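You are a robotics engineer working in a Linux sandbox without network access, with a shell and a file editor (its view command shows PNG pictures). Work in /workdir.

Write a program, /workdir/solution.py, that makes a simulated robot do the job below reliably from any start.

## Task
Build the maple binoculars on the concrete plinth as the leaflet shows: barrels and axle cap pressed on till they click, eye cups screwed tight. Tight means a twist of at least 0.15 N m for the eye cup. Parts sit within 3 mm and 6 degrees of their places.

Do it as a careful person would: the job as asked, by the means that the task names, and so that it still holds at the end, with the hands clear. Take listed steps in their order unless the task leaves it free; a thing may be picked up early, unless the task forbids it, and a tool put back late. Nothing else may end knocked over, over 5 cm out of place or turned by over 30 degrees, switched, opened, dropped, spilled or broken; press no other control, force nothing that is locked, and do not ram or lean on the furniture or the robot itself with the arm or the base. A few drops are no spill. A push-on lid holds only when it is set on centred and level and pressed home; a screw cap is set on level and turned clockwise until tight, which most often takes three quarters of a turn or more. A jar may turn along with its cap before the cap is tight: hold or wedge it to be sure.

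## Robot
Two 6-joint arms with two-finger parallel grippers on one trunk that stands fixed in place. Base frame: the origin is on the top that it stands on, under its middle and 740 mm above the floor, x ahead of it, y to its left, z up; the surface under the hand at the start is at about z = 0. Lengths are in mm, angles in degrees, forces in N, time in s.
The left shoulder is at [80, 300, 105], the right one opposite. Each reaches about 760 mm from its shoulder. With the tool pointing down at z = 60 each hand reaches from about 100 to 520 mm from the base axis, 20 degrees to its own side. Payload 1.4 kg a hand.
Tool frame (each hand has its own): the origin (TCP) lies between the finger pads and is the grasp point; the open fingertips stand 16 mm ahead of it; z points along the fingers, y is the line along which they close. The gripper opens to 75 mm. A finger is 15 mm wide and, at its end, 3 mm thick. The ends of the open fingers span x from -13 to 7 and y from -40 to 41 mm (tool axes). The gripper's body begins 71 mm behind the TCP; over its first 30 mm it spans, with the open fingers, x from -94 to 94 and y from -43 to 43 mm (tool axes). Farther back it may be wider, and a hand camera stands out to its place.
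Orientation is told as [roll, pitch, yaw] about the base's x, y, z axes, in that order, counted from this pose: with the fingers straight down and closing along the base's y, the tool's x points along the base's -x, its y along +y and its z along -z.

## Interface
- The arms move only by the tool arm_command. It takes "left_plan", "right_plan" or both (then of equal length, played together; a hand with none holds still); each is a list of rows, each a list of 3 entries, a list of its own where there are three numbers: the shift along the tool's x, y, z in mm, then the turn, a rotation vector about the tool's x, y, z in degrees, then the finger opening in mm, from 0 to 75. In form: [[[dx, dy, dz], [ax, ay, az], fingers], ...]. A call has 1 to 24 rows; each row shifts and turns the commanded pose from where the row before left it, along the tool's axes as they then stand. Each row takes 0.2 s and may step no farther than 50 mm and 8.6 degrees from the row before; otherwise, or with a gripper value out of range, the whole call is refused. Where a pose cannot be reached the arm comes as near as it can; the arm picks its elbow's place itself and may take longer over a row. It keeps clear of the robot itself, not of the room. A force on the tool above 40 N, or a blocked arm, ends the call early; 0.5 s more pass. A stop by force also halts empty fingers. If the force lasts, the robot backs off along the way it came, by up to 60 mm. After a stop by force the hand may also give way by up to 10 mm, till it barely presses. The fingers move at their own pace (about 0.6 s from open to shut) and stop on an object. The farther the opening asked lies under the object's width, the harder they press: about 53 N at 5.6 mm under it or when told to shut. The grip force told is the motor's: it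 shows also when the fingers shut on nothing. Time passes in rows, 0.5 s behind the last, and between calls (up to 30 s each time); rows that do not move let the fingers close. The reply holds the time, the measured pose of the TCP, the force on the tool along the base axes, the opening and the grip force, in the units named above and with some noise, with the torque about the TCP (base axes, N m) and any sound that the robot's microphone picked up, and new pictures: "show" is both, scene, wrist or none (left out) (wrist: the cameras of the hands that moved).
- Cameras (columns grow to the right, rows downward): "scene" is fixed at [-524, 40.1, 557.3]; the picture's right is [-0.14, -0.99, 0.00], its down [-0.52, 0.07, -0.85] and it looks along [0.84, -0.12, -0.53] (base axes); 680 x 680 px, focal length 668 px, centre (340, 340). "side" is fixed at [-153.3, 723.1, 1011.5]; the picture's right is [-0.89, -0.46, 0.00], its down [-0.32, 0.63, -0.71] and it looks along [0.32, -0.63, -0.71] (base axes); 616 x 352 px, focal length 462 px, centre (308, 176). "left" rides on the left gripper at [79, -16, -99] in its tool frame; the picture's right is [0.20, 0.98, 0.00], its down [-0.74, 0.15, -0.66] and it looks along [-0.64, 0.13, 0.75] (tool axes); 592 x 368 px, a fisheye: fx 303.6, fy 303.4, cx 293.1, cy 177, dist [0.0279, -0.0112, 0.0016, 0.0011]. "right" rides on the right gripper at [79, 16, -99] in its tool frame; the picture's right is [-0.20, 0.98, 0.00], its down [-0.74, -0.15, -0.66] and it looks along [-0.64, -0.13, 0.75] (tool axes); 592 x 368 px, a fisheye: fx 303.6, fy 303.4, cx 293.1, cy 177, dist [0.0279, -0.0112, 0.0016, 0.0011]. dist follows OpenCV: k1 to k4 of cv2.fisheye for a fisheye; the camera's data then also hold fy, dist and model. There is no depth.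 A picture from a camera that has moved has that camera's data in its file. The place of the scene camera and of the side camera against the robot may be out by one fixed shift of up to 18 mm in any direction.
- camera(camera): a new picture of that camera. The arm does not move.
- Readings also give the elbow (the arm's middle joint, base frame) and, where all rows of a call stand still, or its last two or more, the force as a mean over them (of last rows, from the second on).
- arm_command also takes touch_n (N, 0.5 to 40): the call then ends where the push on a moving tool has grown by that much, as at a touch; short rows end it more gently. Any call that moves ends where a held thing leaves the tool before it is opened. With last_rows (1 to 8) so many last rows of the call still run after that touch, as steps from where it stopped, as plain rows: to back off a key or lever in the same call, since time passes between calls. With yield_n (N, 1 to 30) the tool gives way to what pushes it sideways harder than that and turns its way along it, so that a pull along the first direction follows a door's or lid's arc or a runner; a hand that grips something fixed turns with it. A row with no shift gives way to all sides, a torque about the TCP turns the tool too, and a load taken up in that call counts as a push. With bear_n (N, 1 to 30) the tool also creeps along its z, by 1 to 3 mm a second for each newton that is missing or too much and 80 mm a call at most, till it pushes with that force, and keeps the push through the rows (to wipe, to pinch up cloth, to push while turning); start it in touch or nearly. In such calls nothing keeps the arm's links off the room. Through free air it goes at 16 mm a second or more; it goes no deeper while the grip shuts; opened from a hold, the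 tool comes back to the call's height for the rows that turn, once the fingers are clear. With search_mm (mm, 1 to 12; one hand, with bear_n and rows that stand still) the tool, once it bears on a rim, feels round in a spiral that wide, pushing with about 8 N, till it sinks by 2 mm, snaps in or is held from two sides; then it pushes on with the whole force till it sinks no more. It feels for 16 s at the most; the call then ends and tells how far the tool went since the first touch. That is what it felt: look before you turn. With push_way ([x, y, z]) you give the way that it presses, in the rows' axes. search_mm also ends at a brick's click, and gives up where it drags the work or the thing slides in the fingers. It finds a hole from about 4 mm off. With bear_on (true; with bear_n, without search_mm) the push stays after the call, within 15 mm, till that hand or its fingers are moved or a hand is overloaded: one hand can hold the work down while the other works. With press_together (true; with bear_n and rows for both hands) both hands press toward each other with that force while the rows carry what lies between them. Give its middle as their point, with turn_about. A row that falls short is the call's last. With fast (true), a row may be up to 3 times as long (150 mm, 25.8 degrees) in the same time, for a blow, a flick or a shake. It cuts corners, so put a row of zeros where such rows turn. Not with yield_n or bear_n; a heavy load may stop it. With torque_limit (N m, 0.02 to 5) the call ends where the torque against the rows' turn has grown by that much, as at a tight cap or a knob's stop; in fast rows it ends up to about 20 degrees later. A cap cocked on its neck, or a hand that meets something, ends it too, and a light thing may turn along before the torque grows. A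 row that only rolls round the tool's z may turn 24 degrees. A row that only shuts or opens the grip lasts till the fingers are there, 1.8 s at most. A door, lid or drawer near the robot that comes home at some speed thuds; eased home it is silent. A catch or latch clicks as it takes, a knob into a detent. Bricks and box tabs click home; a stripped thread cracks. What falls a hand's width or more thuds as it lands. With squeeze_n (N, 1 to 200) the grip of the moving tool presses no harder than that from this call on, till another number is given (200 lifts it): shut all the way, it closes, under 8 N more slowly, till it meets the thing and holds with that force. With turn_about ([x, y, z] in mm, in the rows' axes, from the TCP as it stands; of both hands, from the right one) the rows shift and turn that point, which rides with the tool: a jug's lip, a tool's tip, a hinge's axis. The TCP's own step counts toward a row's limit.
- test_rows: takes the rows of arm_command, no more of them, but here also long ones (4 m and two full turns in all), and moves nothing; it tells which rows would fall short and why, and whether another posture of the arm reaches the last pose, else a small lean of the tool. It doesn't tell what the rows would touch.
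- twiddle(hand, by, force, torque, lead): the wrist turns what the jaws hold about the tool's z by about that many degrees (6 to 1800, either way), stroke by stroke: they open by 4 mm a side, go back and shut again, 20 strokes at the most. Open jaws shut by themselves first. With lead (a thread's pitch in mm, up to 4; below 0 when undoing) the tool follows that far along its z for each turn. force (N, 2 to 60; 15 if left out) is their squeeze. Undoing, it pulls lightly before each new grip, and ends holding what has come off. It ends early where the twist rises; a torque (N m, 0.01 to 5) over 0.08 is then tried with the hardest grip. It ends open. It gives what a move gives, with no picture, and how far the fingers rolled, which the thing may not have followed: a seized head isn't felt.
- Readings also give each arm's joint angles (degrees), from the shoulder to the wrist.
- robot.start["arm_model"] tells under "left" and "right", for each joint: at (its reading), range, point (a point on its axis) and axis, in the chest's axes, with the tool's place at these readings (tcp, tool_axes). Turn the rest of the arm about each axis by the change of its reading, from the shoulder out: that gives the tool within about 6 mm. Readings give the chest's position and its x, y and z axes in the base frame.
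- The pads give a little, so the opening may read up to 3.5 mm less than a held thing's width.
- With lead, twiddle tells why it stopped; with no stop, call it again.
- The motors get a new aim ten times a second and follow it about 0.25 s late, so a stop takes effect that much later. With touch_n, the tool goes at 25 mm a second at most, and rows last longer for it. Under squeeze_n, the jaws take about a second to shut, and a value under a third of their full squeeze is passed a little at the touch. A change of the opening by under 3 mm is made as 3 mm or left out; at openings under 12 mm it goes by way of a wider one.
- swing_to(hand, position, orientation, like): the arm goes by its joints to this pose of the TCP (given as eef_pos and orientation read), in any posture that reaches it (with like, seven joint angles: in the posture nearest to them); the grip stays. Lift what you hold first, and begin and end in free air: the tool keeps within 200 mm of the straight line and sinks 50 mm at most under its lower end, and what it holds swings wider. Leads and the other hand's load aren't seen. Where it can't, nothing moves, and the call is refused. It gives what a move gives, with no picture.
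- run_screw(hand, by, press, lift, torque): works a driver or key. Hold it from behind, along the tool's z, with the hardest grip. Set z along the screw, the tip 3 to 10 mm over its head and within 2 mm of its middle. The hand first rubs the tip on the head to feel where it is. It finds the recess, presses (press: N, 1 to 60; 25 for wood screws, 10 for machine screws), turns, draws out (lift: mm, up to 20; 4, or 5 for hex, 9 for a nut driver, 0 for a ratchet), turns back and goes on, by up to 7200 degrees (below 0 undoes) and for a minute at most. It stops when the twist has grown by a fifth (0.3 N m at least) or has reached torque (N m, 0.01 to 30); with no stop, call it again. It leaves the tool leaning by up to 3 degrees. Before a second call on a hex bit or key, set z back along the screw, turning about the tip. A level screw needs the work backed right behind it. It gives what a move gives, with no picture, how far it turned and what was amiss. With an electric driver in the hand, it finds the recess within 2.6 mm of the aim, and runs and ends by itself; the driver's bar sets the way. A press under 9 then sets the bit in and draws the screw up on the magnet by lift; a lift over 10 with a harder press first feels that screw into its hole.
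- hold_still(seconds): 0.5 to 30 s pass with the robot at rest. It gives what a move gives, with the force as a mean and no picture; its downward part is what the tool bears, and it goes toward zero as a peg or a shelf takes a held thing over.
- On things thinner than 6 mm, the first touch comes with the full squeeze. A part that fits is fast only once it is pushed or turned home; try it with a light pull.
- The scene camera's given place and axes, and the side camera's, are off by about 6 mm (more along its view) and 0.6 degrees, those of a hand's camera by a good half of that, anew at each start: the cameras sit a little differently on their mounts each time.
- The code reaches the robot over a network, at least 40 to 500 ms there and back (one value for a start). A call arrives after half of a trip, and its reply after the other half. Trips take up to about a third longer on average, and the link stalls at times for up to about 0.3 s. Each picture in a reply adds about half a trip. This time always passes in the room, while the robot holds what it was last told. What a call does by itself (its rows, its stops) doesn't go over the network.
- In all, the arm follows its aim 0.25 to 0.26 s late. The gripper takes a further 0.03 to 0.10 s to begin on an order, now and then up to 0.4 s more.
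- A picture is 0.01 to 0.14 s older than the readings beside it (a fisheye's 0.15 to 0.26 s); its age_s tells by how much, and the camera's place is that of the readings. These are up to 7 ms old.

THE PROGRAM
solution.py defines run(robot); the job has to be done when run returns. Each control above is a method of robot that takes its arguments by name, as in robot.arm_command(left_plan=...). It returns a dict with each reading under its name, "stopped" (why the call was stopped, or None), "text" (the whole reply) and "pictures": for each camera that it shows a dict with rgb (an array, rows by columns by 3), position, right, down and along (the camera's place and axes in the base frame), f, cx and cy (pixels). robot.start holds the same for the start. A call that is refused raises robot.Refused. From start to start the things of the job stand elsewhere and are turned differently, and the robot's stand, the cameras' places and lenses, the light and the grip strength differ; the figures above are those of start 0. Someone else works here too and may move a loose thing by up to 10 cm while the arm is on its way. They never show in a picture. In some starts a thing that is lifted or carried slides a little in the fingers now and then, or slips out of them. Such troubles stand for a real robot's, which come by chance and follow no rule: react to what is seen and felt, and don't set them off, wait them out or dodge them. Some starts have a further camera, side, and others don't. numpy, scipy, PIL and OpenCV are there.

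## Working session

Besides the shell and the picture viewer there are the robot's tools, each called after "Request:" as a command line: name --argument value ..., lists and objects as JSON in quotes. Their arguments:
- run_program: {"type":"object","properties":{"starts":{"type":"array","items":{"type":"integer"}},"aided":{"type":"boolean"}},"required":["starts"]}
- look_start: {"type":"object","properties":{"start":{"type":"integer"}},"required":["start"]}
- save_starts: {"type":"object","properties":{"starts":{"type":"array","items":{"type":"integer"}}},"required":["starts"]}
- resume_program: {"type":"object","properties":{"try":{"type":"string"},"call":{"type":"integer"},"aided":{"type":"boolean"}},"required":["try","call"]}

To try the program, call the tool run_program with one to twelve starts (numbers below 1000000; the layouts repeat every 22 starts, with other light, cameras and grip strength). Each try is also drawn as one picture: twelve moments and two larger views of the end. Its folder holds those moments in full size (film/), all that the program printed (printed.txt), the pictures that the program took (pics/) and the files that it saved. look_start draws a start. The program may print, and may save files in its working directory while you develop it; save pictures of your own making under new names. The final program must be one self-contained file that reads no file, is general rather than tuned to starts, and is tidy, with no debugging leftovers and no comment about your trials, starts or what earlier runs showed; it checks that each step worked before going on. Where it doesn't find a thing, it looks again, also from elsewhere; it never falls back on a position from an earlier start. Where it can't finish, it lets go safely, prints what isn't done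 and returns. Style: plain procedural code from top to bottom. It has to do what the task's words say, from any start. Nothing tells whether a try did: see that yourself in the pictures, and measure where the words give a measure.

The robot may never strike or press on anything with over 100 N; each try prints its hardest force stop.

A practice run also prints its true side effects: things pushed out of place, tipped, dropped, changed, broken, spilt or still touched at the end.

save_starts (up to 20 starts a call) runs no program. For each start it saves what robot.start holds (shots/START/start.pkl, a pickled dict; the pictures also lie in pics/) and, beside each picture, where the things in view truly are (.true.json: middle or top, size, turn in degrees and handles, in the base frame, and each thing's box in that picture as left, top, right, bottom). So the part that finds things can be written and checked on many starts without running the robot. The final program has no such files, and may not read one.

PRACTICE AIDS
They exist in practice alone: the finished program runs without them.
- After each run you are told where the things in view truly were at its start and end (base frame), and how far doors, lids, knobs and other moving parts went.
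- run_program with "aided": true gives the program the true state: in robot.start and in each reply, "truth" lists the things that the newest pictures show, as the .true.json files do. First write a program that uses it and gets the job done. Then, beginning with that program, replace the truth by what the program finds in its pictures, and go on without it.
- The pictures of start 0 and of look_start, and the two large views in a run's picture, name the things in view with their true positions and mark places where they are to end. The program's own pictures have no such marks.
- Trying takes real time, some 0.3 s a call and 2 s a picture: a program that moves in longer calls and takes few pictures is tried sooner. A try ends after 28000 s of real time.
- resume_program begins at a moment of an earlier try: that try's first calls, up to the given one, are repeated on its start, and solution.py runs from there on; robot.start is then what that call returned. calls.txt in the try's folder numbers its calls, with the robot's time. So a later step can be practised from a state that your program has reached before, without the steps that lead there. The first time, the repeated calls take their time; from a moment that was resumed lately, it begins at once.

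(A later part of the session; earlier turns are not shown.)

```bash
cd /workdir; cat src/1_base.py src/4_find.py
```

```text
"""Builds the maple binoculars on the concrete plinth, as the leaflet shows.

The hand cameras find the parts by colour and outline. Every picture is matched
against edge models of the parts, and one Kalman filter keeps both the parts'
poses and the errors of the arms' readings. Each part is then gripped, measured
in the hand, lined up over its place, put on, and checked.

Lengths are in mm, angles in degrees, forces in N. A pose is a 4 x 4 matrix.
"""
import itertools
from types import SimpleNamespace as Record

import cv2
import numpy as np
from numpy.linalg import inv, norm
from scipy.linalg import block_diag
from scipy.spatial import ConvexHull

DEG = np.pi / 180
UP = np.array([0.0, 0.0, 1.0])
job = Record()  # all that is known about the robot and the table; filled by begin()


class Trouble(Exception):
    """A step has not worked."""


# ---------------------------------------------------------------- poses

def rotation(vector):
    return cv2.Rodrigues(np.array(vector, float) * DEG)[0]


def rotvec(matrix):
    return cv2.Rodrigues(np.ascontiguousarray(matrix[:3, :3]))[0].ravel() / DEG


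def shift(x=0.0, y=0.0, z=0.0):
    pose = np.eye(4)
    pose[:3, 3] = x, y, z
    return pose


def turn(axis, angle):
    """The pose, or array of poses, turned about axis 0, 1 or 2."""
    angle = np.asarray(angle, float) * DEG
    i, j = (axis + 1) % 3, (axis + 2) % 3
    pose = np.zeros(angle.shape + (4, 4))
    pose[..., axis, axis] = pose[..., 3, 3] = 1
    pose[..., i, i] = pose[..., j, j] = np.cos(angle)
    pose[..., j, i] = np.sin(angle)
    pose[..., i, j] = -np.sin(angle)
    return pose


def apply(pose, points):
    return points @ np.swapaxes(pose[..., :3, :3], -1, -2) + (
        pose[:3, 3] if pose.ndim == 2 else pose[..., None, :3, 3])


def nudge(pose, step):
    """The pose shifted by step[:3] and turned about its own origin by step[3:]."""
    moved = pose.copy()
    moved[:3, 3] += step[:3]
    moved[:3, :3] = rotation(step[3:]) @ pose[:3, :3]
    return moved


def gap(start, end):
    """The step that nudges start into end."""
    return np.r_[end[:3, 3] - start[:3, 3], rotvec(end[:3, :3] @ start[:3, :3].T)]


def lever(offset):
    """Maps a step of a body to the step of its point at this offset."""
    matrix = np.eye(6)
    matrix[:3, 3:] = np.cross(np.eye(3), offset).T * DEG
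    return matrix


def unit(vectors):
    return vectors / (norm(vectors, axis=-1, keepdims=True) + 1e-12)


def wrap(angle, period=360):
    return (angle + period / 2) % period - period / 2


def heading(vector):
    return np.arctan2(vector[1], vector[0]) / DEG


def slant(pose):
    """The angle between the pose's z and the vertical."""
    return np.arccos(np.clip(pose[2, 2], -1, 1)) / DEG


def grid(*axes):
    return np.stack(np.meshgrid(*axes, indexing="ij"), -1).reshape(-1, len(axes)).astype(float)


# ---------------------------------------------------------------- the shapes of the parts

AROUND = turn(2, np.arange(1, 360, 2))[:, :2, 0]
CHAMFER = 0.4


def solid(z0, z1, r0, r1=None, x=(0, 0), y=0, narrow=0.0, holes=(), chamfers=(CHAMFER, CHAMFER)):
    """A layer of a part: all within a radius of a flat core, less round holes (x, radius).

    The radius goes from r0 at the bottom to r1 at the top, and loses narrow per mm of x.
    The outer edges at the bottom and at the top lose the chamfers.
    """
    return Record(z0=z0, z1=z1, r0=r0, r1=r0 if r1 is None else r1, x0=x[0], x1=x[1], y=y,
                  narrow=narrow, holes=holes, chamfers=chamfers)


def side_distance(layer, points):
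    x, y, z = points[..., 0], np.abs(points[..., 1]), points[..., 2]
    core = np.minimum(np.maximum(x - 1.08 * layer.narrow * y, layer.x0), layer.x1)
    radius = layer.r0 - layer.narrow * (core - layer.x0)
    if layer.r1 != layer.r0:
        radius = radius + np.interp(z, [layer.z0, layer.z1], [0, layer.r1 - layer.r0])
    return np.hypot(x - core, np.maximum(y - layer.y, 0)) - radius


def distance_to(layers, points):
    """The signed distance of points from a shape whose holes are filled."""
    nearest = np.full(points.shape[:-1], np.inf)
    for layer in layers:
        side = side_distance(layer, points)
        level = np.maximum(layer.z0 - points[..., 2], points[..., 2] - layer.z1)
        both = np.hypot(np.maximum(side, 0), np.maximum(level, 0))
        nearest = np.minimum(nearest, both + np.minimum(np.maximum(side, level), 0))
    return nearest


def filled(layers, points):
    result = np.zeros(len(points), bool)
    for layer in layers:
        inside = (side_distance(layer, points) < 0) & (points[:, 2] > layer.z0) & (points[:, 2] < layer.z1)
        for x, radius in layer.holes:
            inside &= np.hypot(points[:, 0] - x, points[:, 1]) > radius
        result |= inside
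    return result


def outline(layer, radius):
    """The points of a layer's outline that face the directions AROUND."""
    x = np.where(AROUND[:, 0] > layer.narrow, layer.x1, layer.x0)
    core = np.c_[x, np.sign(AROUND[:, 1]) * layer.y]
    return core + AROUND * (radius - layer.narrow * (x - layer.x0))[:, None]


def spread(loop, z, spacing):
    """Evenly spaced points on a closed line at height z, with their tangents."""
    loop = np.vstack([loop, loop[:1]])
    length = np.r_[0, np.cumsum(norm(np.diff(loop, axis=0), axis=1))]
    count = int(np.clip(length[-1] / spacing, 12, 110))
    at = (np.arange(count) + 0.5) * length[-1] / count
    before, after = (np.c_[np.interp(at + d, length, loop[:, 0]), np.interp(at + d, length, loop[:, 1]),
                           np.full(count, z)] for d in (-0.3, 0.3))
    return (before + after) / 2, unit(after - before) * length[-1] / count


def rims(layers):
    """Points on a shape's edges, tangents as long as their spacing, and for outer corners the faces' normals and chamfer."""
    found = []
    for layer in layers:
        for z, radius, outer in zip((layer.z0, layer.z1), (layer.r0, layer.r1), layer.chamfers):
            for loop, chamfer in [(outline(layer, radius), outer)] + [(AROUND * r + [x, 0], CHAMFER) for x, r in layer.holes]:
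                on, along = spread(loop, z, 2.5)
                faces = np.stack([np.cross(unit(along), UP), np.tile(UP, (len(on), 1))], 1)
                signs = grid((-1, 1), (-1, 1))
                inside = np.array([filled(layers, on - (sign * [0.5, 0.1]) @ faces) for sign in signs]).T
                faces *= (inside @ signs * (inside.sum(1, keepdims=True) == 1))[..., None]
                edge = inside.sum(1) % 2 == 1
                found.append((on[edge], along[edge], faces[edge], np.full((edge.sum(), 1), chamfer)))
    return [np.concatenate(column) for column in zip(*found)]


def packing(layers):
    """Balls that cover a shape's surface, as rows of x, y, z and radius."""
    rows = []
    for layer in layers:
        radius = max(layer.r0, layer.r1)
        spans = ((layer.x0 - radius, layer.x1 + radius), (-layer.y - radius, layer.y + radius), (layer.z0, layer.z1))
        rows.append(grid(*[np.linspace(a + 3, b - 3, int((b - a) / 9) + 2) if b - a > 9 else [(a + b) / 2]
                           for a, b in spans]))
    centres = np.vstack(rows)
    centres = centres[np.abs(distance_to(layers, centres) + 4) < 5]
    return np.c_[centres, np.full(len(centres), 5)]


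def touch_down(form, pose):
    """The pose lowered or raised till a shape touches the table."""
    return shift(z=-apply(pose, form.skin)[:, 2].min()) @ pose


def tipped(form, angle, side):
    """The pose of a shape on the table that is tipped by an angle, towards a heading in its own axes."""
    return touch_down(form, turn(1, angle) @ turn(2, -side))


def shape(colour, layers, period=0, falls=()):
    """A kind of part. It looks alike every period degrees about its z (0: round).

    falls gives the angle and the side to which it is tipped, for each way that it may lie.
    """
    hulls = [np.vstack([np.c_[outline(layer, r)[::6], np.full(30, z)]
                        for z, r in ((layer.z0, layer.r0), (layer.z1, layer.r1))]) for layer in layers]
    skin = np.vstack(hulls)
    middle = (skin.min(0) + skin.max(0)) / 2
    form = Record(colour=colour, layers=layers, period=period, rims=rims(layers), balls=packing(layers), hulls=hulls,
                  body=[hull for hull, layer in zip(hulls, layers) if layer.r0 + layer.y > 5],
                  skin=skin, middle=middle, size=norm(skin - middle, axis=1).max())
    form.fallen = [tipped(form, *fall) for fall in falls]
    return form


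def ring(colour, radius, height):
    return shape(colour, [solid(0, height, radius, holes=[(0, 4.4)], chamfers=(0.4, 0.7))], falls=[(90, 0)])


BARREL_X, PIN_X = 52, 32  # from the middle of the plinth to a barrel and to an eyepiece pin
SHAPES = {
    "plinth": shape("concrete", [
        solid(0, 22, 4.2, x=(-90.8, 90.8), y=40.8, chamfers=(0.1, 0)),
        solid(22, 32, 4.2, x=(-90.8, 90.8), y=40.8, holes=[(-BARREL_X, 28.5), (BARREL_X, 28.5)])], period=180),
    "lens hood": shape("walnut", [
        solid(0, 25.7, 27.9, holes=[(0, 18)]), solid(25.7, 32.9, 23.4, holes=[(0, 21.2)], chamfers=(0, 0.2))], falls=[(90, 0)]),
    "lens": shape("blue", [solid(0, 15, 20.5, chamfers=(1, 1.3))], falls=[(90, 0)]),
    "barrel": shape("maple", [
        solid(0, 15.2, 27.9, 28, holes=[(0, 24.6)], chamfers=(0.2, 0)), solid(15.2, 19.4, 28, 28.1),
        solid(19.4, 52, 28.1, 21.8, chamfers=(0, 0.7)), solid(52, 75, 8, chamfers=(0, 1.3))], falls=[(100.6, 0)]),
    "bridge": shape("walnut", [
        solid(0, 10, 20.7, x=(-BARREL_X, BARREL_X), holes=[(-BARREL_X, 8.6), (BARREL_X, 8.6)], chamfers=(0.4, 0.6)),
        solid(10, 19, 3.9, x=(-30, -30), chamfers=(0, 1.2)), solid(10, 19, 3.9, x=(30, 30), chamfers=(0, 1.2)),
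        solid(10, 74, 3.75, chamfers=(0, 1.2))], period=180, falls=[(105, 90)]),
    "prism housing": shape("maple", [
        solid(0, 31.8, 23.8, x=(0, 20), narrow=0.37, chamfers=(0.1, 0.5)),
        solid(31.8, 78, 3.75, x=(20, 20), chamfers=(0, 1.5))], period=360, falls=[(90, 68.3), (90, -68.3), (90, 180)]),
    "yoke": shape("walnut", [
        solid(0, 11, 14.8, x=(-PIN_X, PIN_X), holes=[(-PIN_X, 4.6), (0, 4.6), (PIN_X, 4.6)], chamfers=(0.4, 0.6))], period=180),
    "focus ring": ring("walnut", 13.1, 13),
    "dioptre ring": ring("red", 13.1, 12),
    "axle cap": shape("brass", [solid(0, 10.3, 7.8), solid(10.3, 14.3, 7.8, 4.8)], falls=[(90, 0)]),
    "long eyepiece": ring("maple", 11.95, 25.9),
    "short eyepiece": ring("maple", 11.95, 13.8),
    "eye cup": shape("black", [
        solid(0, 10, 13.2, holes=[(0, 4.35)]), solid(10, 17.8, 12.8, 15.6, holes=[(0, 9)])], falls=[(82, 0), (180, 0)]),
}
PAIRED = ("lens hood", "lens", "barrel", "prism housing", "eye cup")


# ---------------------------------------------------------------- finding parts

def named(name):
    return [part for part in job.parts if part.name == name]


def lacking():
    return [name for name in SHAPES if len(named(name)) < (2 if name in PAIRED else 1)]


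def add_part(name, pose):
    number = min(set(range(MOST_PARTS)) - {part.number for part in job.parts})
    part = Record(name=name, form=SHAPES[name], pose=pose, number=number, holder=None, built=False,
                  slot=slice(2 * ERRORS + 6 * number, 2 * ERRORS + 6 * number + 6))
    job.parts.append(part)
    level = 0.15 if slant(pose) < 1 else 1.0
    reset_doubt(part, [40, 40, level, level, level, 10])
    return part


def known(part):
    return any(other is part for other in job.parts)


def forget(part):
    if known(part):
        job.parts[:] = [other for other in job.parts if other is not part]
        set_doubt(part.slot, np.zeros(6))


def lose(part, place):
    """Forgets a part that has got away near a place, and may have fallen over."""
    job.dropped.add(part.name)
    job.last_place = place
    forget(part)


def rests(name):
    """The poses in which a part is looked for, each with the period of its turn about the vertical."""
    form = SHAPES[name]
    fallen = form.fallen if name == "barrel" or name in job.dropped else []
    return [(np.eye(4), form.period)] + [(rest, form.period if on_head(rest) else 360) for rest in fallen]


def guesses(view, blob, name, blind):
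    """For each way that a kind of part may rest, the poses that cover a patch of colour best, with their overlaps."""
    form = SHAPES[name]
    rows, columns = np.nonzero(blob)
    centre, to_camera, best = np.array([columns.mean(), rows.mean()]), inv(view.pose), []
    for rest, period in rests(name):
        middle = apply(rest, np.vstack(form.body)).mean(0)
        aim, found = on_level(view, centre, middle[2]), []
        if norm(aim - view.pose[:3, 3]) > 30 * form.size:
            continue
        for yaw in range(0, max(period, 1), 12):
            pose = shift(*aim[:2]) @ turn(2, yaw) @ shift(*-middle[:2]) @ rest
            mask = silhouette(view, form.body, to_camera @ pose)
            moments = cv2.moments(mask & ~blind, True)
            if not 0.5 < moments["m00"] / len(rows) < 2:
                continue
            pose[:3, 3] += aim - on_level(view, np.array([moments["m10"], moments["m01"]]) / moments["m00"], middle[2])
            mask = silhouette(view, form.body, to_camera @ pose)
            whole, mask = cv2.countNonZero(mask), mask & ~blind
            if cv2.countNonZero(mask) > 0.6 * whole:
                found.append((cv2.countNonZero(mask & blob) / cv2.countNonZero(mask | blob), name, pose))
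        found.sort(key=lambda guess: -guess[0])
        best += found[:3] + [guess for guess in found[3:] if form.size < 15 and guess[0] > found[0][0] - 0.12]
    return best


def band_round(mask):
    return cv2.dilate(mask, np.ones((13, 13))) > cv2.dilate(mask, np.ones((7, 7)))


def table_round(view, mask, blind):
    """The share of bare table in a band round a mask."""
    around = band_round(mask) & (blind == 0)
    return np.mean(view.colours[around] == COLOUR_INDEX["table"]) if around.any() else 0


WARM = ("maple", "walnut", "red")


def warm_colour(view, blob):
    """Tells the warm colours apart by a whole patch, since glare makes single pixels look alike."""
    table = view.tone[band_round(blob) & (view.colours == COLOUR_INDEX["table"])]
    light = np.log(view.tone[blob > 0] / np.median(table, 0))
    red, green = np.percentile([light[:, 0] - light[:, 1], light[:, 1]], 75, axis=1)
    return "red" if red > 0.78 else "walnut" if red - 0.3 * green > 0.43 else "maple"


def identify(view, patch, blind, wanted):
    """The wanted part that a patch of colour plainly shows, with its pose and fit; or None."""
    kinds = [name for name, form in SHAPES.items() if form.colour == patch.colour]
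    if patch.area < 60 or not set(kinds) & set(wanted):
        return None
    found = [guess for name in kinds for guess in guesses(view, patch.blob, name, blind) if guess[0] > 0.6]
    if not any(name in wanted for _, name, _ in found):
        return None
    scored = []
    for overlap, name, pose in found:
        part = add_part(name, pose)
        fit = try_part(view, part, farthest=3)
        forget(part)
        if fit and fit.share > 0.55:
            scored.append(Record(score=overlap + fit.share, name=name, pose=pose, fit=fit))
    best = max(scored, key=lambda entry: entry.score - 0.1 * lies(entry.pose), default=None)
    if not best or best.score < max([1.35] + [entry.score + 0.12 for entry in scored if entry.name != best.name]):
        return None
    if lies(best.pose):  # its pin may seem to be hidden behind it, but the pose that shows the pin has more edges
        best = max((entry for entry in scored if lies(entry.pose) and entry.score > best.score - 0.12), key=lambda entry: entry.fit.length)
    on_table = table_round(view, silhouette(view, SHAPES[best.name].body, best.fit.pose), blind) > 0.55
    last = job.surveyed and set(kinds) & set(lacking()) == {best.name}
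    plain = patch.whole > 0.93 or len(kinds) == 1 or best.fit.share > 0.8 and (best.fit.length > 150 or last and patch.whole > 0.7)
    return best if on_table and plain and best.name in wanted else None


def patches(view, wanted):
    """The patches of colour that stand alone on the table and may be wanted parts, and where nothing can be told."""
    blind = view.hand.copy()
    for thing in job.parts + job.leaflet + job.planned:
        if in_picture(view, thing):
            blind |= cv2.dilate(silhouette(view, thing.form.hulls, seen_pose(view, thing)), np.ones((5, 5)))
    beside_blind, found = cv2.dilate(blind, np.ones((3, 3))), []
    for colours in sorted({WARM if SHAPES[name].colour in WARM else (SHAPES[name].colour,) for name in wanted}):
        mask = np.isin(view.colours, [COLOUR_INDEX[colour] for colour in colours]).astype(np.uint8) & ~blind
        mask = cv2.morphologyEx(mask, cv2.MORPH_OPEN, np.ones((3, 3)))
        for contour in cv2.findContours(mask, cv2.RETR_EXTERNAL, cv2.CHAIN_APPROX_NONE)[0]:
            rim, blob = contour[:, 0], cv2.drawContours(np.zeros_like(blind), [contour], 0, 1, -1)
            if within(view, rim, 1).mean() > 0.6 and table_round(view, blob, blind) > 0.4:
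                found.append(Record(area=cv2.countNonZero(blob), blob=blob, pixel=rim.mean(0),
                                    colour=warm_colour(view, blob) if colours is WARM else colours[0],
                                    whole=np.mean(within(view, rim, 1) & (sample(beside_blind, rim) == 0))))
    return sorted(found, key=lambda patch: -patch.area), blind


def reconsider(view, part, share):
    """Forgets a part that fits badly if it is plainly gone, or if its patch plainly shows something else."""
    pose, doubt = seen_pose(view, part), job.doubt.copy()
    near = norm(pose[:3, 3]) < 20 * part.form.size
    gone = job.surveyed and near and part.number not in view.seen and colour_share(view, part, pose, "table") > 0.6
    forget(part)
    if gone:
        return
    mask = silhouette(view, part.form.body, pose)
    found, blind = patches(view, [part.name])
    patch = next((patch for patch in found if (mask & patch.blob).sum() > 0.2 * patch.area), None)
    guess = patch and identify(view, patch, blind, SHAPES)
    if not guess or guess.fit.share < share + 0.15:
        job.parts.append(part)
        job.doubt = doubt
    elif guess.name in lacking():
        use_fit(view, add_part(guess.name, guess.pose), guess.fit)


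def read_view(view):
    """Learns all that a hand's picture shows of the known parts, and adds the lacking ones that it shows."""
    for part, share in absorb(view):
        reconsider(view, part, share)
    if lacking():
        found, blind = patches(view, lacking())
        for patch in found:
            guess = identify(view, patch, blind, lacking())
            if guess:
                use_fit(view, add_part(guess.name, guess.pose), guess.fit)
```

```bash
cd /workdir; cat src/3_see.py
```

```text
# ---------------------------------------------------------------- pictures

# Log red/green and log blue/green, counted from those of the table top.
COLOURS = {"table": (0, 0), "grey": (0.16, 0.12), "concrete": (0.2, -0.04), "maple": (0.31, -0.13),
           "walnut": (0.52, -0.21), "red": (1.1, 0.02), "blue": (-0.45, 0.6), "brass": (0.42, -0.8),
           "floor": (-0.05, 0.22)}
COLOUR_INDEX = {name: i for i, name in enumerate(list(COLOURS) + ["black"])}


def picture_pose(picture):
    left, _, right = np.linalg.svd(np.array([picture["right"], picture["down"], picture["along"]]).T)
    pose = shift(*picture["position"])
    pose[:3, :3] = left @ right
    return pose


def table_tone(tones, camera):
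    """The table top as this camera shows it: the greenest large area, unless a greener one has been seen before."""
    greenness = np.array([-1, -0.75, 0])
    lit, smooth = tones[..., 2] > 3.8, cv2.medianBlur(tones, 5) @ greenness
    table = lit & (smooth >= np.percentile(smooth[lit], 92))
    for _ in range(3):
        own = np.median(tones[table], 0)
        off = norm(tones[..., :2] - own[:2], axis=-1)
        table = lit & (off < off[lit].min() + 0.08)
    before = job.table_colour.setdefault(camera, own)
    if table.mean() > 0.1 and (own - before) @ greenness > -0.06:
        job.table_colour[camera] = own
    return job.table_colour[camera]


def colour_map(rgb, camera):
    """Names each pixel's colour. The table top is the reference, which takes out the camera's cast."""
    light = np.log(cv2.GaussianBlur(rgb.astype(np.float32), (0, 0), 1.0) + 6)
    tones = np.dstack([light[..., 0] - light[..., 1], light[..., 2] - light[..., 1], light[..., 1]])
    red, blue, green = np.moveaxis(tones - table_tone(tones, camera), -1, 0)
    names = np.argmin([(red - a) ** 2 + (blue - b) ** 2 for a, b in COLOURS.values()], 0).astype(np.uint8)
    names[(names <= COLOUR_INDEX["concrete"]) & (names > 0) & (green < -0.35)] = COLOUR_INDEX["black"]
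    names[(names == 0) & (green < -1.1)] = COLOUR_INDEX["black"]
    return names


def new_view(picture, camera):
    rgb = np.asarray(picture["rgb"])
    view = Record(focal=np.array([picture["f"], picture.get("fy", picture["f"])]),
                  centre=np.array([picture["cx"], picture["cy"]]), dist=picture.get("dist"),
                  limit=np.array(rgb.shape[1::-1]) - 1, pose=picture_pose(picture), arm=job.arms.get(camera),
                  tone=cv2.GaussianBlur(rgb.astype(np.float32) + 6, (0, 0), 0.5),
                  colours=colour_map(rgb, camera), light=job.table_colour[camera][2],
                  hand=np.zeros(rgb.shape[:2], np.uint8), seen={})
    if view.arm:
        view.read = solve(view.arm.base, view.pose @ inv(view.arm.mount)) - GIVE * view.arm.strain
        view.width = view.arm.width
        for side, piece in HAND_PIECES:
            corners = apply(inv(mount(view.arm)) @ shift(y=side * view.width / 2), piece.corners)
            between = np.linspace(corners[:, None], corners[None], 7).reshape(-1, 3)
            paint(view.hand, project(view, between[between[:, 2] > 1]))
        view.hand = cv2.dilate(view.hand, np.ones((7, 7)))
    return view


def fisheye_gain(view, angle):
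    return 1 + np.polyval(list(view.dist)[::-1] + [0], angle ** 2)


def project(view, points):
    """The pixels of points that are given in the camera's axes."""
    if view.dist is None:
        scale = 1 / np.maximum(points[..., 2], 1)
    else:
        off = np.hypot(points[..., 0], points[..., 1]) + 1e-9
        angle = np.arctan2(off, points[..., 2])
        scale = angle * fisheye_gain(view, np.minimum(angle, 1.5)) / off
    return points[..., :2] * scale[..., None] * view.focal + view.centre


def on_level(view, pixels, z):
    """Where the pixels' rays meet the height z; far away for rays that do not go down."""
    flat = (np.asarray(pixels, float) - view.centre) / view.focal
    off = norm(flat, axis=-1, keepdims=True)
    angle = np.arctan(off)
    if view.dist is not None:
        for _ in range(5):
            angle = off / fisheye_gain(view, angle)
    ray = np.concatenate([unit(flat) * np.sin(angle), np.cos(angle)], -1) @ view.pose[:3, :3].T
    return view.pose[:3, 3] + ray * np.abs(view.pose[2, 3] - z) / np.maximum(-ray[..., 2:], 0.01)


def within(view, pixels, border=0):
    return ((pixels >= border) & (pixels <= view.limit - border)).all(-1)


def sample(image, pixels):
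    x, y = (np.clip(pixels[..., i] + 0.5, 0, image.shape[1 - i] - 1).astype(int) for i in (0, 1))
    return image[y, x]


def paint(mask, pixels):
    cv2.fillConvexPoly(mask, cv2.convexHull(np.round(pixels * 8).astype(np.int32)), 1, shift=3)


def silhouette(view, hulls, pose):
    """The mask of a shape at this pose in the camera's axes."""
    mask = np.zeros_like(view.hand)
    for hull in hulls:
        paint(mask, project(view, apply(pose, hull)))
    return mask


# ---------------------------------------------------------------- what a picture should show

def place_camera(view):
    """Updates the view's pose, and how that pose depends on the arm's errors."""
    arm = view.arm
    poses = chain(true_base(arm), view.read + joint_error(arm, view.read))
    view.pose = poses[6] @ mount(arm)
    joints = jacobian(poses, view.pose[:3, 3])
    view.by_error = np.hstack([lever(view.pose[:3, 3] - true_base(arm)[:3, 3]), joints, joints * loads(view.read),
                               joints, block_diag(poses[6, :3, :3], poses[6, :3, :3])])


def world_pose(part):
    """A held part's pose is kept in the axes of that hand's camera."""
    return tool_pose(part.holder) @ mount(part.holder) @ part.pose if part.holder else part.pose


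def seen_pose(view, part):
    return part.pose if part.holder and part.holder is view.arm else inv(view.pose) @ world_pose(part)


def seen_by_state(view, part):
    """How the part's pose in the camera's axes depends on the filter's state."""
    matrix = np.zeros((6, len(job.doubt)))
    if part.holder:
        matrix[:, part.slot] = np.eye(6)
    else:
        axes = block_diag(view.pose[:3, :3].T, view.pose[:3, :3].T)
        matrix[:, part.slot] = axes
        matrix[:, view.arm.slot] = -axes @ lever(part.pose[:3, 3] - view.pose[:3, 3]) @ view.by_error
    return matrix


def edges(form, eye):
    """A shape's rims and the lines where its sides turn away from the eye: points, sharp corners, and tangents.

    The tangents' length is the points' weight. It is less where two faces meet in view, as there the light decides,
    and well rounded corners count only where they are part of the outline.
    """
    corners, along, faces, chamfers = form.rims
    to_side, to_flat = ((eye - corners) * faces[:, 0]).sum(1)[:, None], ((eye - corners) * faces[:, 1]).sum(1)[:, None]
    outer = to_side * to_flat < 0
    rim = corners - chamfers * np.where(outer & (np.abs(to_side) > np.abs(to_flat)), faces[:, 0], faces[:, 1])
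    plain = (outer | (chamfers < 0.65))[:, 0]
    points, tangents = [], [(along * np.where(outer, 1, 0.4))[plain]]
    for layer in form.layers:
        foot, rise, grow = outline(layer, layer.r0), layer.z1 - layer.z0, layer.r1 - layer.r0
        facing = ((eye[:2] - foot) * AROUND).sum(1) > grow / rise * (eye[2] - layer.z0)
        count = int(rise / 2)
        for i in np.flatnonzero(facing != np.roll(facing, 1)):
            along = np.r_[AROUND[i] * grow, rise] / count
            points.append(np.r_[foot[i], layer.z0] + (np.arange(count)[:, None] + 0.5) * along)
            tangents.append(np.tile(along, (count, 1)))
    return np.vstack([rim[plain]] + points), np.vstack([corners[plain]] + points), np.vstack(tangents)


def behind_layers(layers, points, eye, margin):
    """Which points the layers, grown by the margin, hide from the eye."""
    way = eye - points
    way[np.abs(way) < 1e-6] = 1e-6
    start = 0.5 / norm(way, axis=1)
    flat = (way[:, :2] ** 2).sum(1)
    hidden = np.zeros(len(points), bool)
    for layer in layers:
        ends = (np.array([[layer.z0 + 0.1], [layer.z1 - 0.1]]) - points[:, 2]) / way[:, 2]
        enter, leave = np.maximum(ends.min(0), start), np.minimum(ends.max(0), 1)
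        closest = [((x - points[:, 0]) * way[:, 0] - points[:, 1] * way[:, 1]) / flat for x in {layer.x0, layer.x1}]
        across = [(layer.x0 - points[:, 0]) / way[:, 0], -points[:, 1] / way[:, 1]]
        steps = np.minimum(np.maximum([enter, leave] + across + closest, enter), leave)
        on = points + steps[..., None] * way
        blocked = (enter < leave) & (side_distance(layer, on).min(0) < margin)
        for x, radius in layer.holes:
            blocked &= np.hypot(on[:2, :, 0] - x, on[:2, :, 1]).max(0) > radius - margin
        hidden |= blocked
    return hidden


def behind_hand(arm, width, points):
    """Which points, given in the camera's axes, the hand hides."""
    hidden = np.zeros(len(points), bool)
    for side, piece in HAND_PIECES:
        camera = shift(y=-side * width / 2) @ mount(arm)
        room = 1.0 - piece.faces[:, 3] - piece.faces[:, :3] @ camera[:3, 3]
        rate = points @ camera[:3, :3].T @ piece.faces[:, :3].T + 1e-9
        enter = np.where(rate < 0, room / rate, 0).max(1)
        hidden |= enter < np.where(rate > 0, room / rate, 1).min(1).clip(max=1)
    return hidden


def in_sight(view, part, pose, points):
    """Which points of a part, at this pose in the camera's axes, the picture shows."""
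    seen = apply(pose, points)
    keep = within(view, project(view, seen), 4)
    keep[keep] = ~behind_layers(part.form.layers, points[keep], inv(pose)[:3, 3], -0.15)
    keep[keep] = ~behind_hand(view.arm, view.width, seen[keep])
    middle = apply(pose, part.form.middle)
    for other in job.parts + job.leaflet[:1]:
        if other is part or not keep.any():
            continue
        other_pose = seen_pose(view, other)
        centre = apply(other_pose, other.form.middle)
        along = np.clip(centre @ middle / (middle @ middle), 0, 1)
        if norm(centre - along * middle) < other.form.size + part.form.size:
            back = inv(other_pose)
            keep[keep] = ~behind_layers(other.form.layers, apply(back, seen[keep]), back[:3, 3], 0.5)
    return keep


def visible_edges(view, part, pose):
    points, corners, tangents = edges(part.form, inv(pose)[:3, 3])
    keep = in_sight(view, part, pose, corners)
    return points[keep], tangents[keep]


# ---------------------------------------------------------------- matching edges

def crossing(view, pose, points, tangents):
    """For edge points: pixel, direction across the edge, length in pixels, and pixels across per step of the pose."""
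    seen, along = apply(pose, points), tangents @ pose[:3, :3].T
    normal = unit(np.cross(seen, along))
    pixels, across, ahead = project(view, np.stack([seen, seen + 0.1 * normal, seen + 0.1 * along]))
    rate = 10 * norm(across - pixels, axis=1)[:, None]
    by_step = rate * np.c_[normal, np.cross(seen - pose[:3, 3], normal) * DEG]
    return pixels, unit(across - pixels), 10 * norm(ahead - pixels, axis=1), by_step


def contrast(tone, pixels, across):
    """How strongly brightness and colour change across the edge at these pixels (points x samples x 2)."""
    along = across[:, None, ::-1] * [1, -1]
    change = 0
    for aside, sign in itertools.product((-0.7, 0.7), (-0.5, 0.5)):
        at = (pixels + aside * along + sign * across[:, None]).astype(np.float32)
        light = cv2.remap(tone, at, None, cv2.INTER_LINEAR, borderMode=cv2.BORDER_REPLICATE)
        change = change + sign * light
    grey = change.mean(-1, keepdims=True)
    return np.sqrt((grey[..., 0] ** 2 + 2 * ((change - grey) ** 2).sum(-1)) / (4 * light.mean((1, 2))[:, None]))


def nearest_edge(view, pixels, across, reach):
    """How far across each point the likeliest edge lies, and how strong it is."""
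    offsets = np.arange(-reach - 0.5, reach + 0.51, 0.5)
    strength = contrast(view.tone, pixels[:, None] + across[:, None] * offsets[:, None], across)
    left, here, right = strength[:, :-2], strength[:, 1:-1], strength[:, 2:]
    peaks = here * (here >= left) * (here > right)
    best = (np.arange(len(pixels)), (peaks * np.exp(-(offsets[1:-1] / reach) ** 2)).argmax(1))
    fine = 0.25 * (left - right)[best] / np.minimum((left - 2 * here + right)[best], -1e-6)
    return offsets[1:-1][best[1]] + np.clip(fine, -0.25, 0.25), peaks[best]


def best_shift(view, pixels, across, doubt, reach):
    """The shift in the picture that lays the edge points best on edges."""
    some = slice(None, None, len(pixels) // 100 + 1)
    shifts = grid(*[np.linspace(-reach, reach, int(min(2 * reach + 1, 51)))] * 2)
    unlikely = ((shifts @ inv(doubt + np.eye(2))) * shifts).sum(1)
    shifts, unlikely = shifts[unlikely < 14], unlikely[unlikely < 14]
    strength = contrast(view.tone, pixels[some, None] + shifts, across[some])
    return shifts[(np.minimum(strength, 0.45).mean(0) * (1 - 0.015 * unlikely)).argmax()]


def match(view, part, pose, doubt, farthest=45):
    """Fits the part's edges to the picture, from a pose in the camera's axes that has this covariance.

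    Gives the step from that pose and how many pixels it moves the edges, the picture's evidence as information
    and pull, and the share and length of the edges found.
    """
    points, tangents = visible_edges(view, part, pose)
    if len(points) < 12:
        return None
    pixels, across, length, by_step = crossing(view, pose, points, tangents)
    if length.sum() < 30:
        return None
    step, reaches = np.zeros(6), (2.5, 1.5, 1.5)
    loose = np.sqrt(((by_step @ doubt) * by_step).sum(1).max())
    if loose > 1.0:
        middle = apply(pose, points.mean(0))
        moves = (project(view, middle + np.eye(3)) - project(view, middle)).T @ lever(middle - pose[:3, 3])[:3]
        spread_px = moves @ doubt @ moves.T
        found = best_shift(view, pixels, across, spread_px, min(3 * loose, farthest))
        gain = doubt @ moves.T @ inv(spread_px + 0.3 * np.eye(2))
        warp = np.sqrt(((by_step @ (doubt - gain @ moves @ doubt)) * by_step).sum(1).mean())
        step, reaches = gain @ found, [reach for reach in (10, 8, 6, 5) if reach < 2.5 * warp] + [4, 3, 2.5, 2, 1.5, 1.5]
    for reach in reaches:
        pixels, across, length, by_step = crossing(view, nudge(pose, step), points, tangents)
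        offset, strength = nearest_edge(view, pixels, across, reach)
        weight = np.minimum(length / 3, 1) * np.clip((strength - 0.12) / 0.5, 0, 1) / 0.4 ** 2
        wanted, miss = offset + by_step @ step, offset
        for scale in (reach / 2, reach / 3, reach / 4):
            weighed = by_step.T * weight / (1 + (miss / scale) ** 2)
            information, pull = weighed @ by_step, weighed @ wanted
            step = np.linalg.solve(np.eye(6) + doubt @ information, doubt @ pull)
            miss = wanted - by_step @ step
    good = (np.abs(miss) < np.maximum(0.7, 0.4 * norm(by_step[:, :3], axis=1))) & (strength > 0.2)
    return Record(step=step, pose=nudge(pose, step), information=information, pull=pull,
                  share=length[good].sum() / length.sum(), length=length[good].sum(),
                  moved=np.sqrt(np.average((by_step @ step) ** 2, weights=length)))


def colour_share(view, part, pose, colour):
    """The share of the part's open surface that shows this colour."""
    mask = cv2.erode(silhouette(view, part.form.body, pose), np.ones((3, 3))) > view.hand
    return np.mean(view.colours[mask] == COLOUR_INDEX[colour]) if mask.sum() > 15 else np.nan


# ---------------------------------------------------------------- the filter

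def correct(by_state, information, pull):
    """One Kalman update of the arms' errors and the parts' poses."""
    shared = job.doubt @ by_state.T
    gain = shared @ inv(np.eye(len(pull)) + information @ by_state @ shared)
    change = gain @ pull
    job.doubt -= gain @ information @ shared.T
    job.doubt = (job.doubt + job.doubt.T) / 2
    for arm in job.arms.values():
        arm.error = arm.error + change[arm.slot]
    for part in job.parts:
        part.pose = nudge(part.pose, change[part.slot])


def set_doubt(slot, spreads):
    job.doubt[slot, :] = job.doubt[:, slot] = 0
    job.doubt[slot, slot] = np.diag(np.square(spreads))


def looseness(part, spreads):
    """The covariance of a part's pose for these spreads along and about the table's axes."""
    axes = world_pose(part)[:3, :3] @ part.pose[:3, :3].T
    spin = part.pose[:3, 2] * (part.form.period == 0)
    factor = block_diag(axes.T, (np.eye(3) - np.outer(spin, spin)) @ axes.T) * spreads
    return factor @ factor.T


def add_doubt(part, spreads):
    job.doubt[part.slot, part.slot] += looseness(part, spreads)


def reset_doubt(part, spreads):
    set_doubt(part.slot, np.zeros(6))
    add_doubt(part, spreads)


def evidence(view, part, fit):
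    """A fit's information and pull, allowing for the bias that blur gives to the edges of small things."""
    ray = apply(fit.pose, part.form.middle)
    pixel = norm(ray) / view.focal[0]
    bias = block_diag(np.eye(3) * (0.05 + 0.2 * pixel) ** 2 + np.outer(ray, ray) * (0.15 * pixel / part.form.size) ** 2,
                      np.eye(3) * (0.3 * pixel / part.form.size / DEG) ** 2)
    damping = inv(np.eye(6) + fit.information @ bias)
    return damping @ fit.information, damping @ fit.pull


def use_fit(view, part, fit):
    correct(seen_by_state(view, part), *evidence(view, part, fit))
    place_camera(view)
    view.seen[part.number] = fit


def try_part(view, part, farthest=45):
    by_state = seen_by_state(view, part)
    return match(view, part, seen_pose(view, part), by_state @ job.doubt @ by_state.T, farthest)


def in_picture(view, part):
    middle = apply(seen_pose(view, part), part.form.middle)
    return norm(middle) < 40 * part.form.size and within(view, project(view, middle), -300 * part.form.size / norm(middle))


SLIP = [0.7, 0.7, 3, 3, 3, 1]  # how a part may slide in the fingers


def follow_held(view, part):
    """Keeps the pose that a held part had when it was gripped, unless the picture plainly shows that it has slid."""
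    own = job.doubt[part.slot, part.slot]
    loose = own + looseness(part, SLIP)
    fit = match(view, part, part.pose, loose)
    if not fit:
        return
    kept, hand = part.pose, inv(mount(part.holder)) @ PINCH
    for angle in (-12, 12, -25, 25) if fit.share < 0.6 else ():
        pose = hand @ turn(1, angle) @ inv(hand) @ kept
        other = match(view, part, pose, loose)
        if other and other.share > max(fit.share + 0.15, 0.65):
            part.pose, fit = pose, other
    if fit.share > 0.45:
        information, pull = evidence(view, part, fit)
        gains = [pull @ doubt @ np.linalg.solve(np.eye(6) + information @ doubt, pull) for doubt in (own, loose)]
        view.seen[part.number] = fit
        if part.pose is not kept or gains[1] - gains[0] > 12 and fit.moved > 1:
            add_doubt(part, SLIP)
            use_fit(view, part, fit)


def try_nearby(view, part, fit):
    """A part that fits badly may have been shifted or turned a little, a built one within its play. Gives the better fit."""
    by_state, kept = seen_by_state(view, part), part.pose
    spreads, share, length = ([1.5, 1.5, 0, 0.3, 0.3, 3], 0.85, 120) if part.built else ([4, 4, 0, 0, 0, 8], 0.65, 0)
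    doubt = by_state @ job.doubt @ by_state.T + by_state[:, part.slot] @ looseness(part, spreads) @ by_state[:, part.slot].T
    for angle in (0, -18, 18) if part.form.period and not part.built else (0,):
        pose = nudge(kept, np.r_[0, 0, 0, 0, 0, angle])
        other = match(view, part, inv(view.pose) @ pose, doubt)
        if other and other.share > max(fit.share + 0.15, share) and other.length > length:
            part.pose, fit = pose, other
    if part.pose is not kept:
        add_doubt(part, spreads)
    return fit


def absorb(view):
    """Matches the known parts in a hand's picture, the plainest first. Gives the loose ones that fit badly, and how."""
    arm = view.arm
    arm.error[JITTER] = 0
    set_doubt(slice(arm.slot.start + JITTER.start, arm.slot.start + JITTER.stop), ERROR_SPREAD[JITTER])
    place_camera(view)
    view.seen, doubted = {}, []
    if held_by(arm):
        follow_held(view, held_by(arm))
    for part in sorted(job.parts, key=lambda part: norm(seen_pose(view, part)[:3, 3]) / part.form.size):
        fit = not part.holder and in_picture(view, part) and try_part(view, part)
        if not fit:
            continue
        if fit.share < 0.72 and job.surveyed:
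            fit = try_nearby(view, part, fit)
        if fit.share > 0.5 and not colour_share(view, part, fit.pose, "table") > 0.6:
            use_fit(view, part, fit)
        if not part.built and (fit.share < 0.75 or part.number not in view.seen):
            doubted.append((part, fit.share))
    return doubted
```

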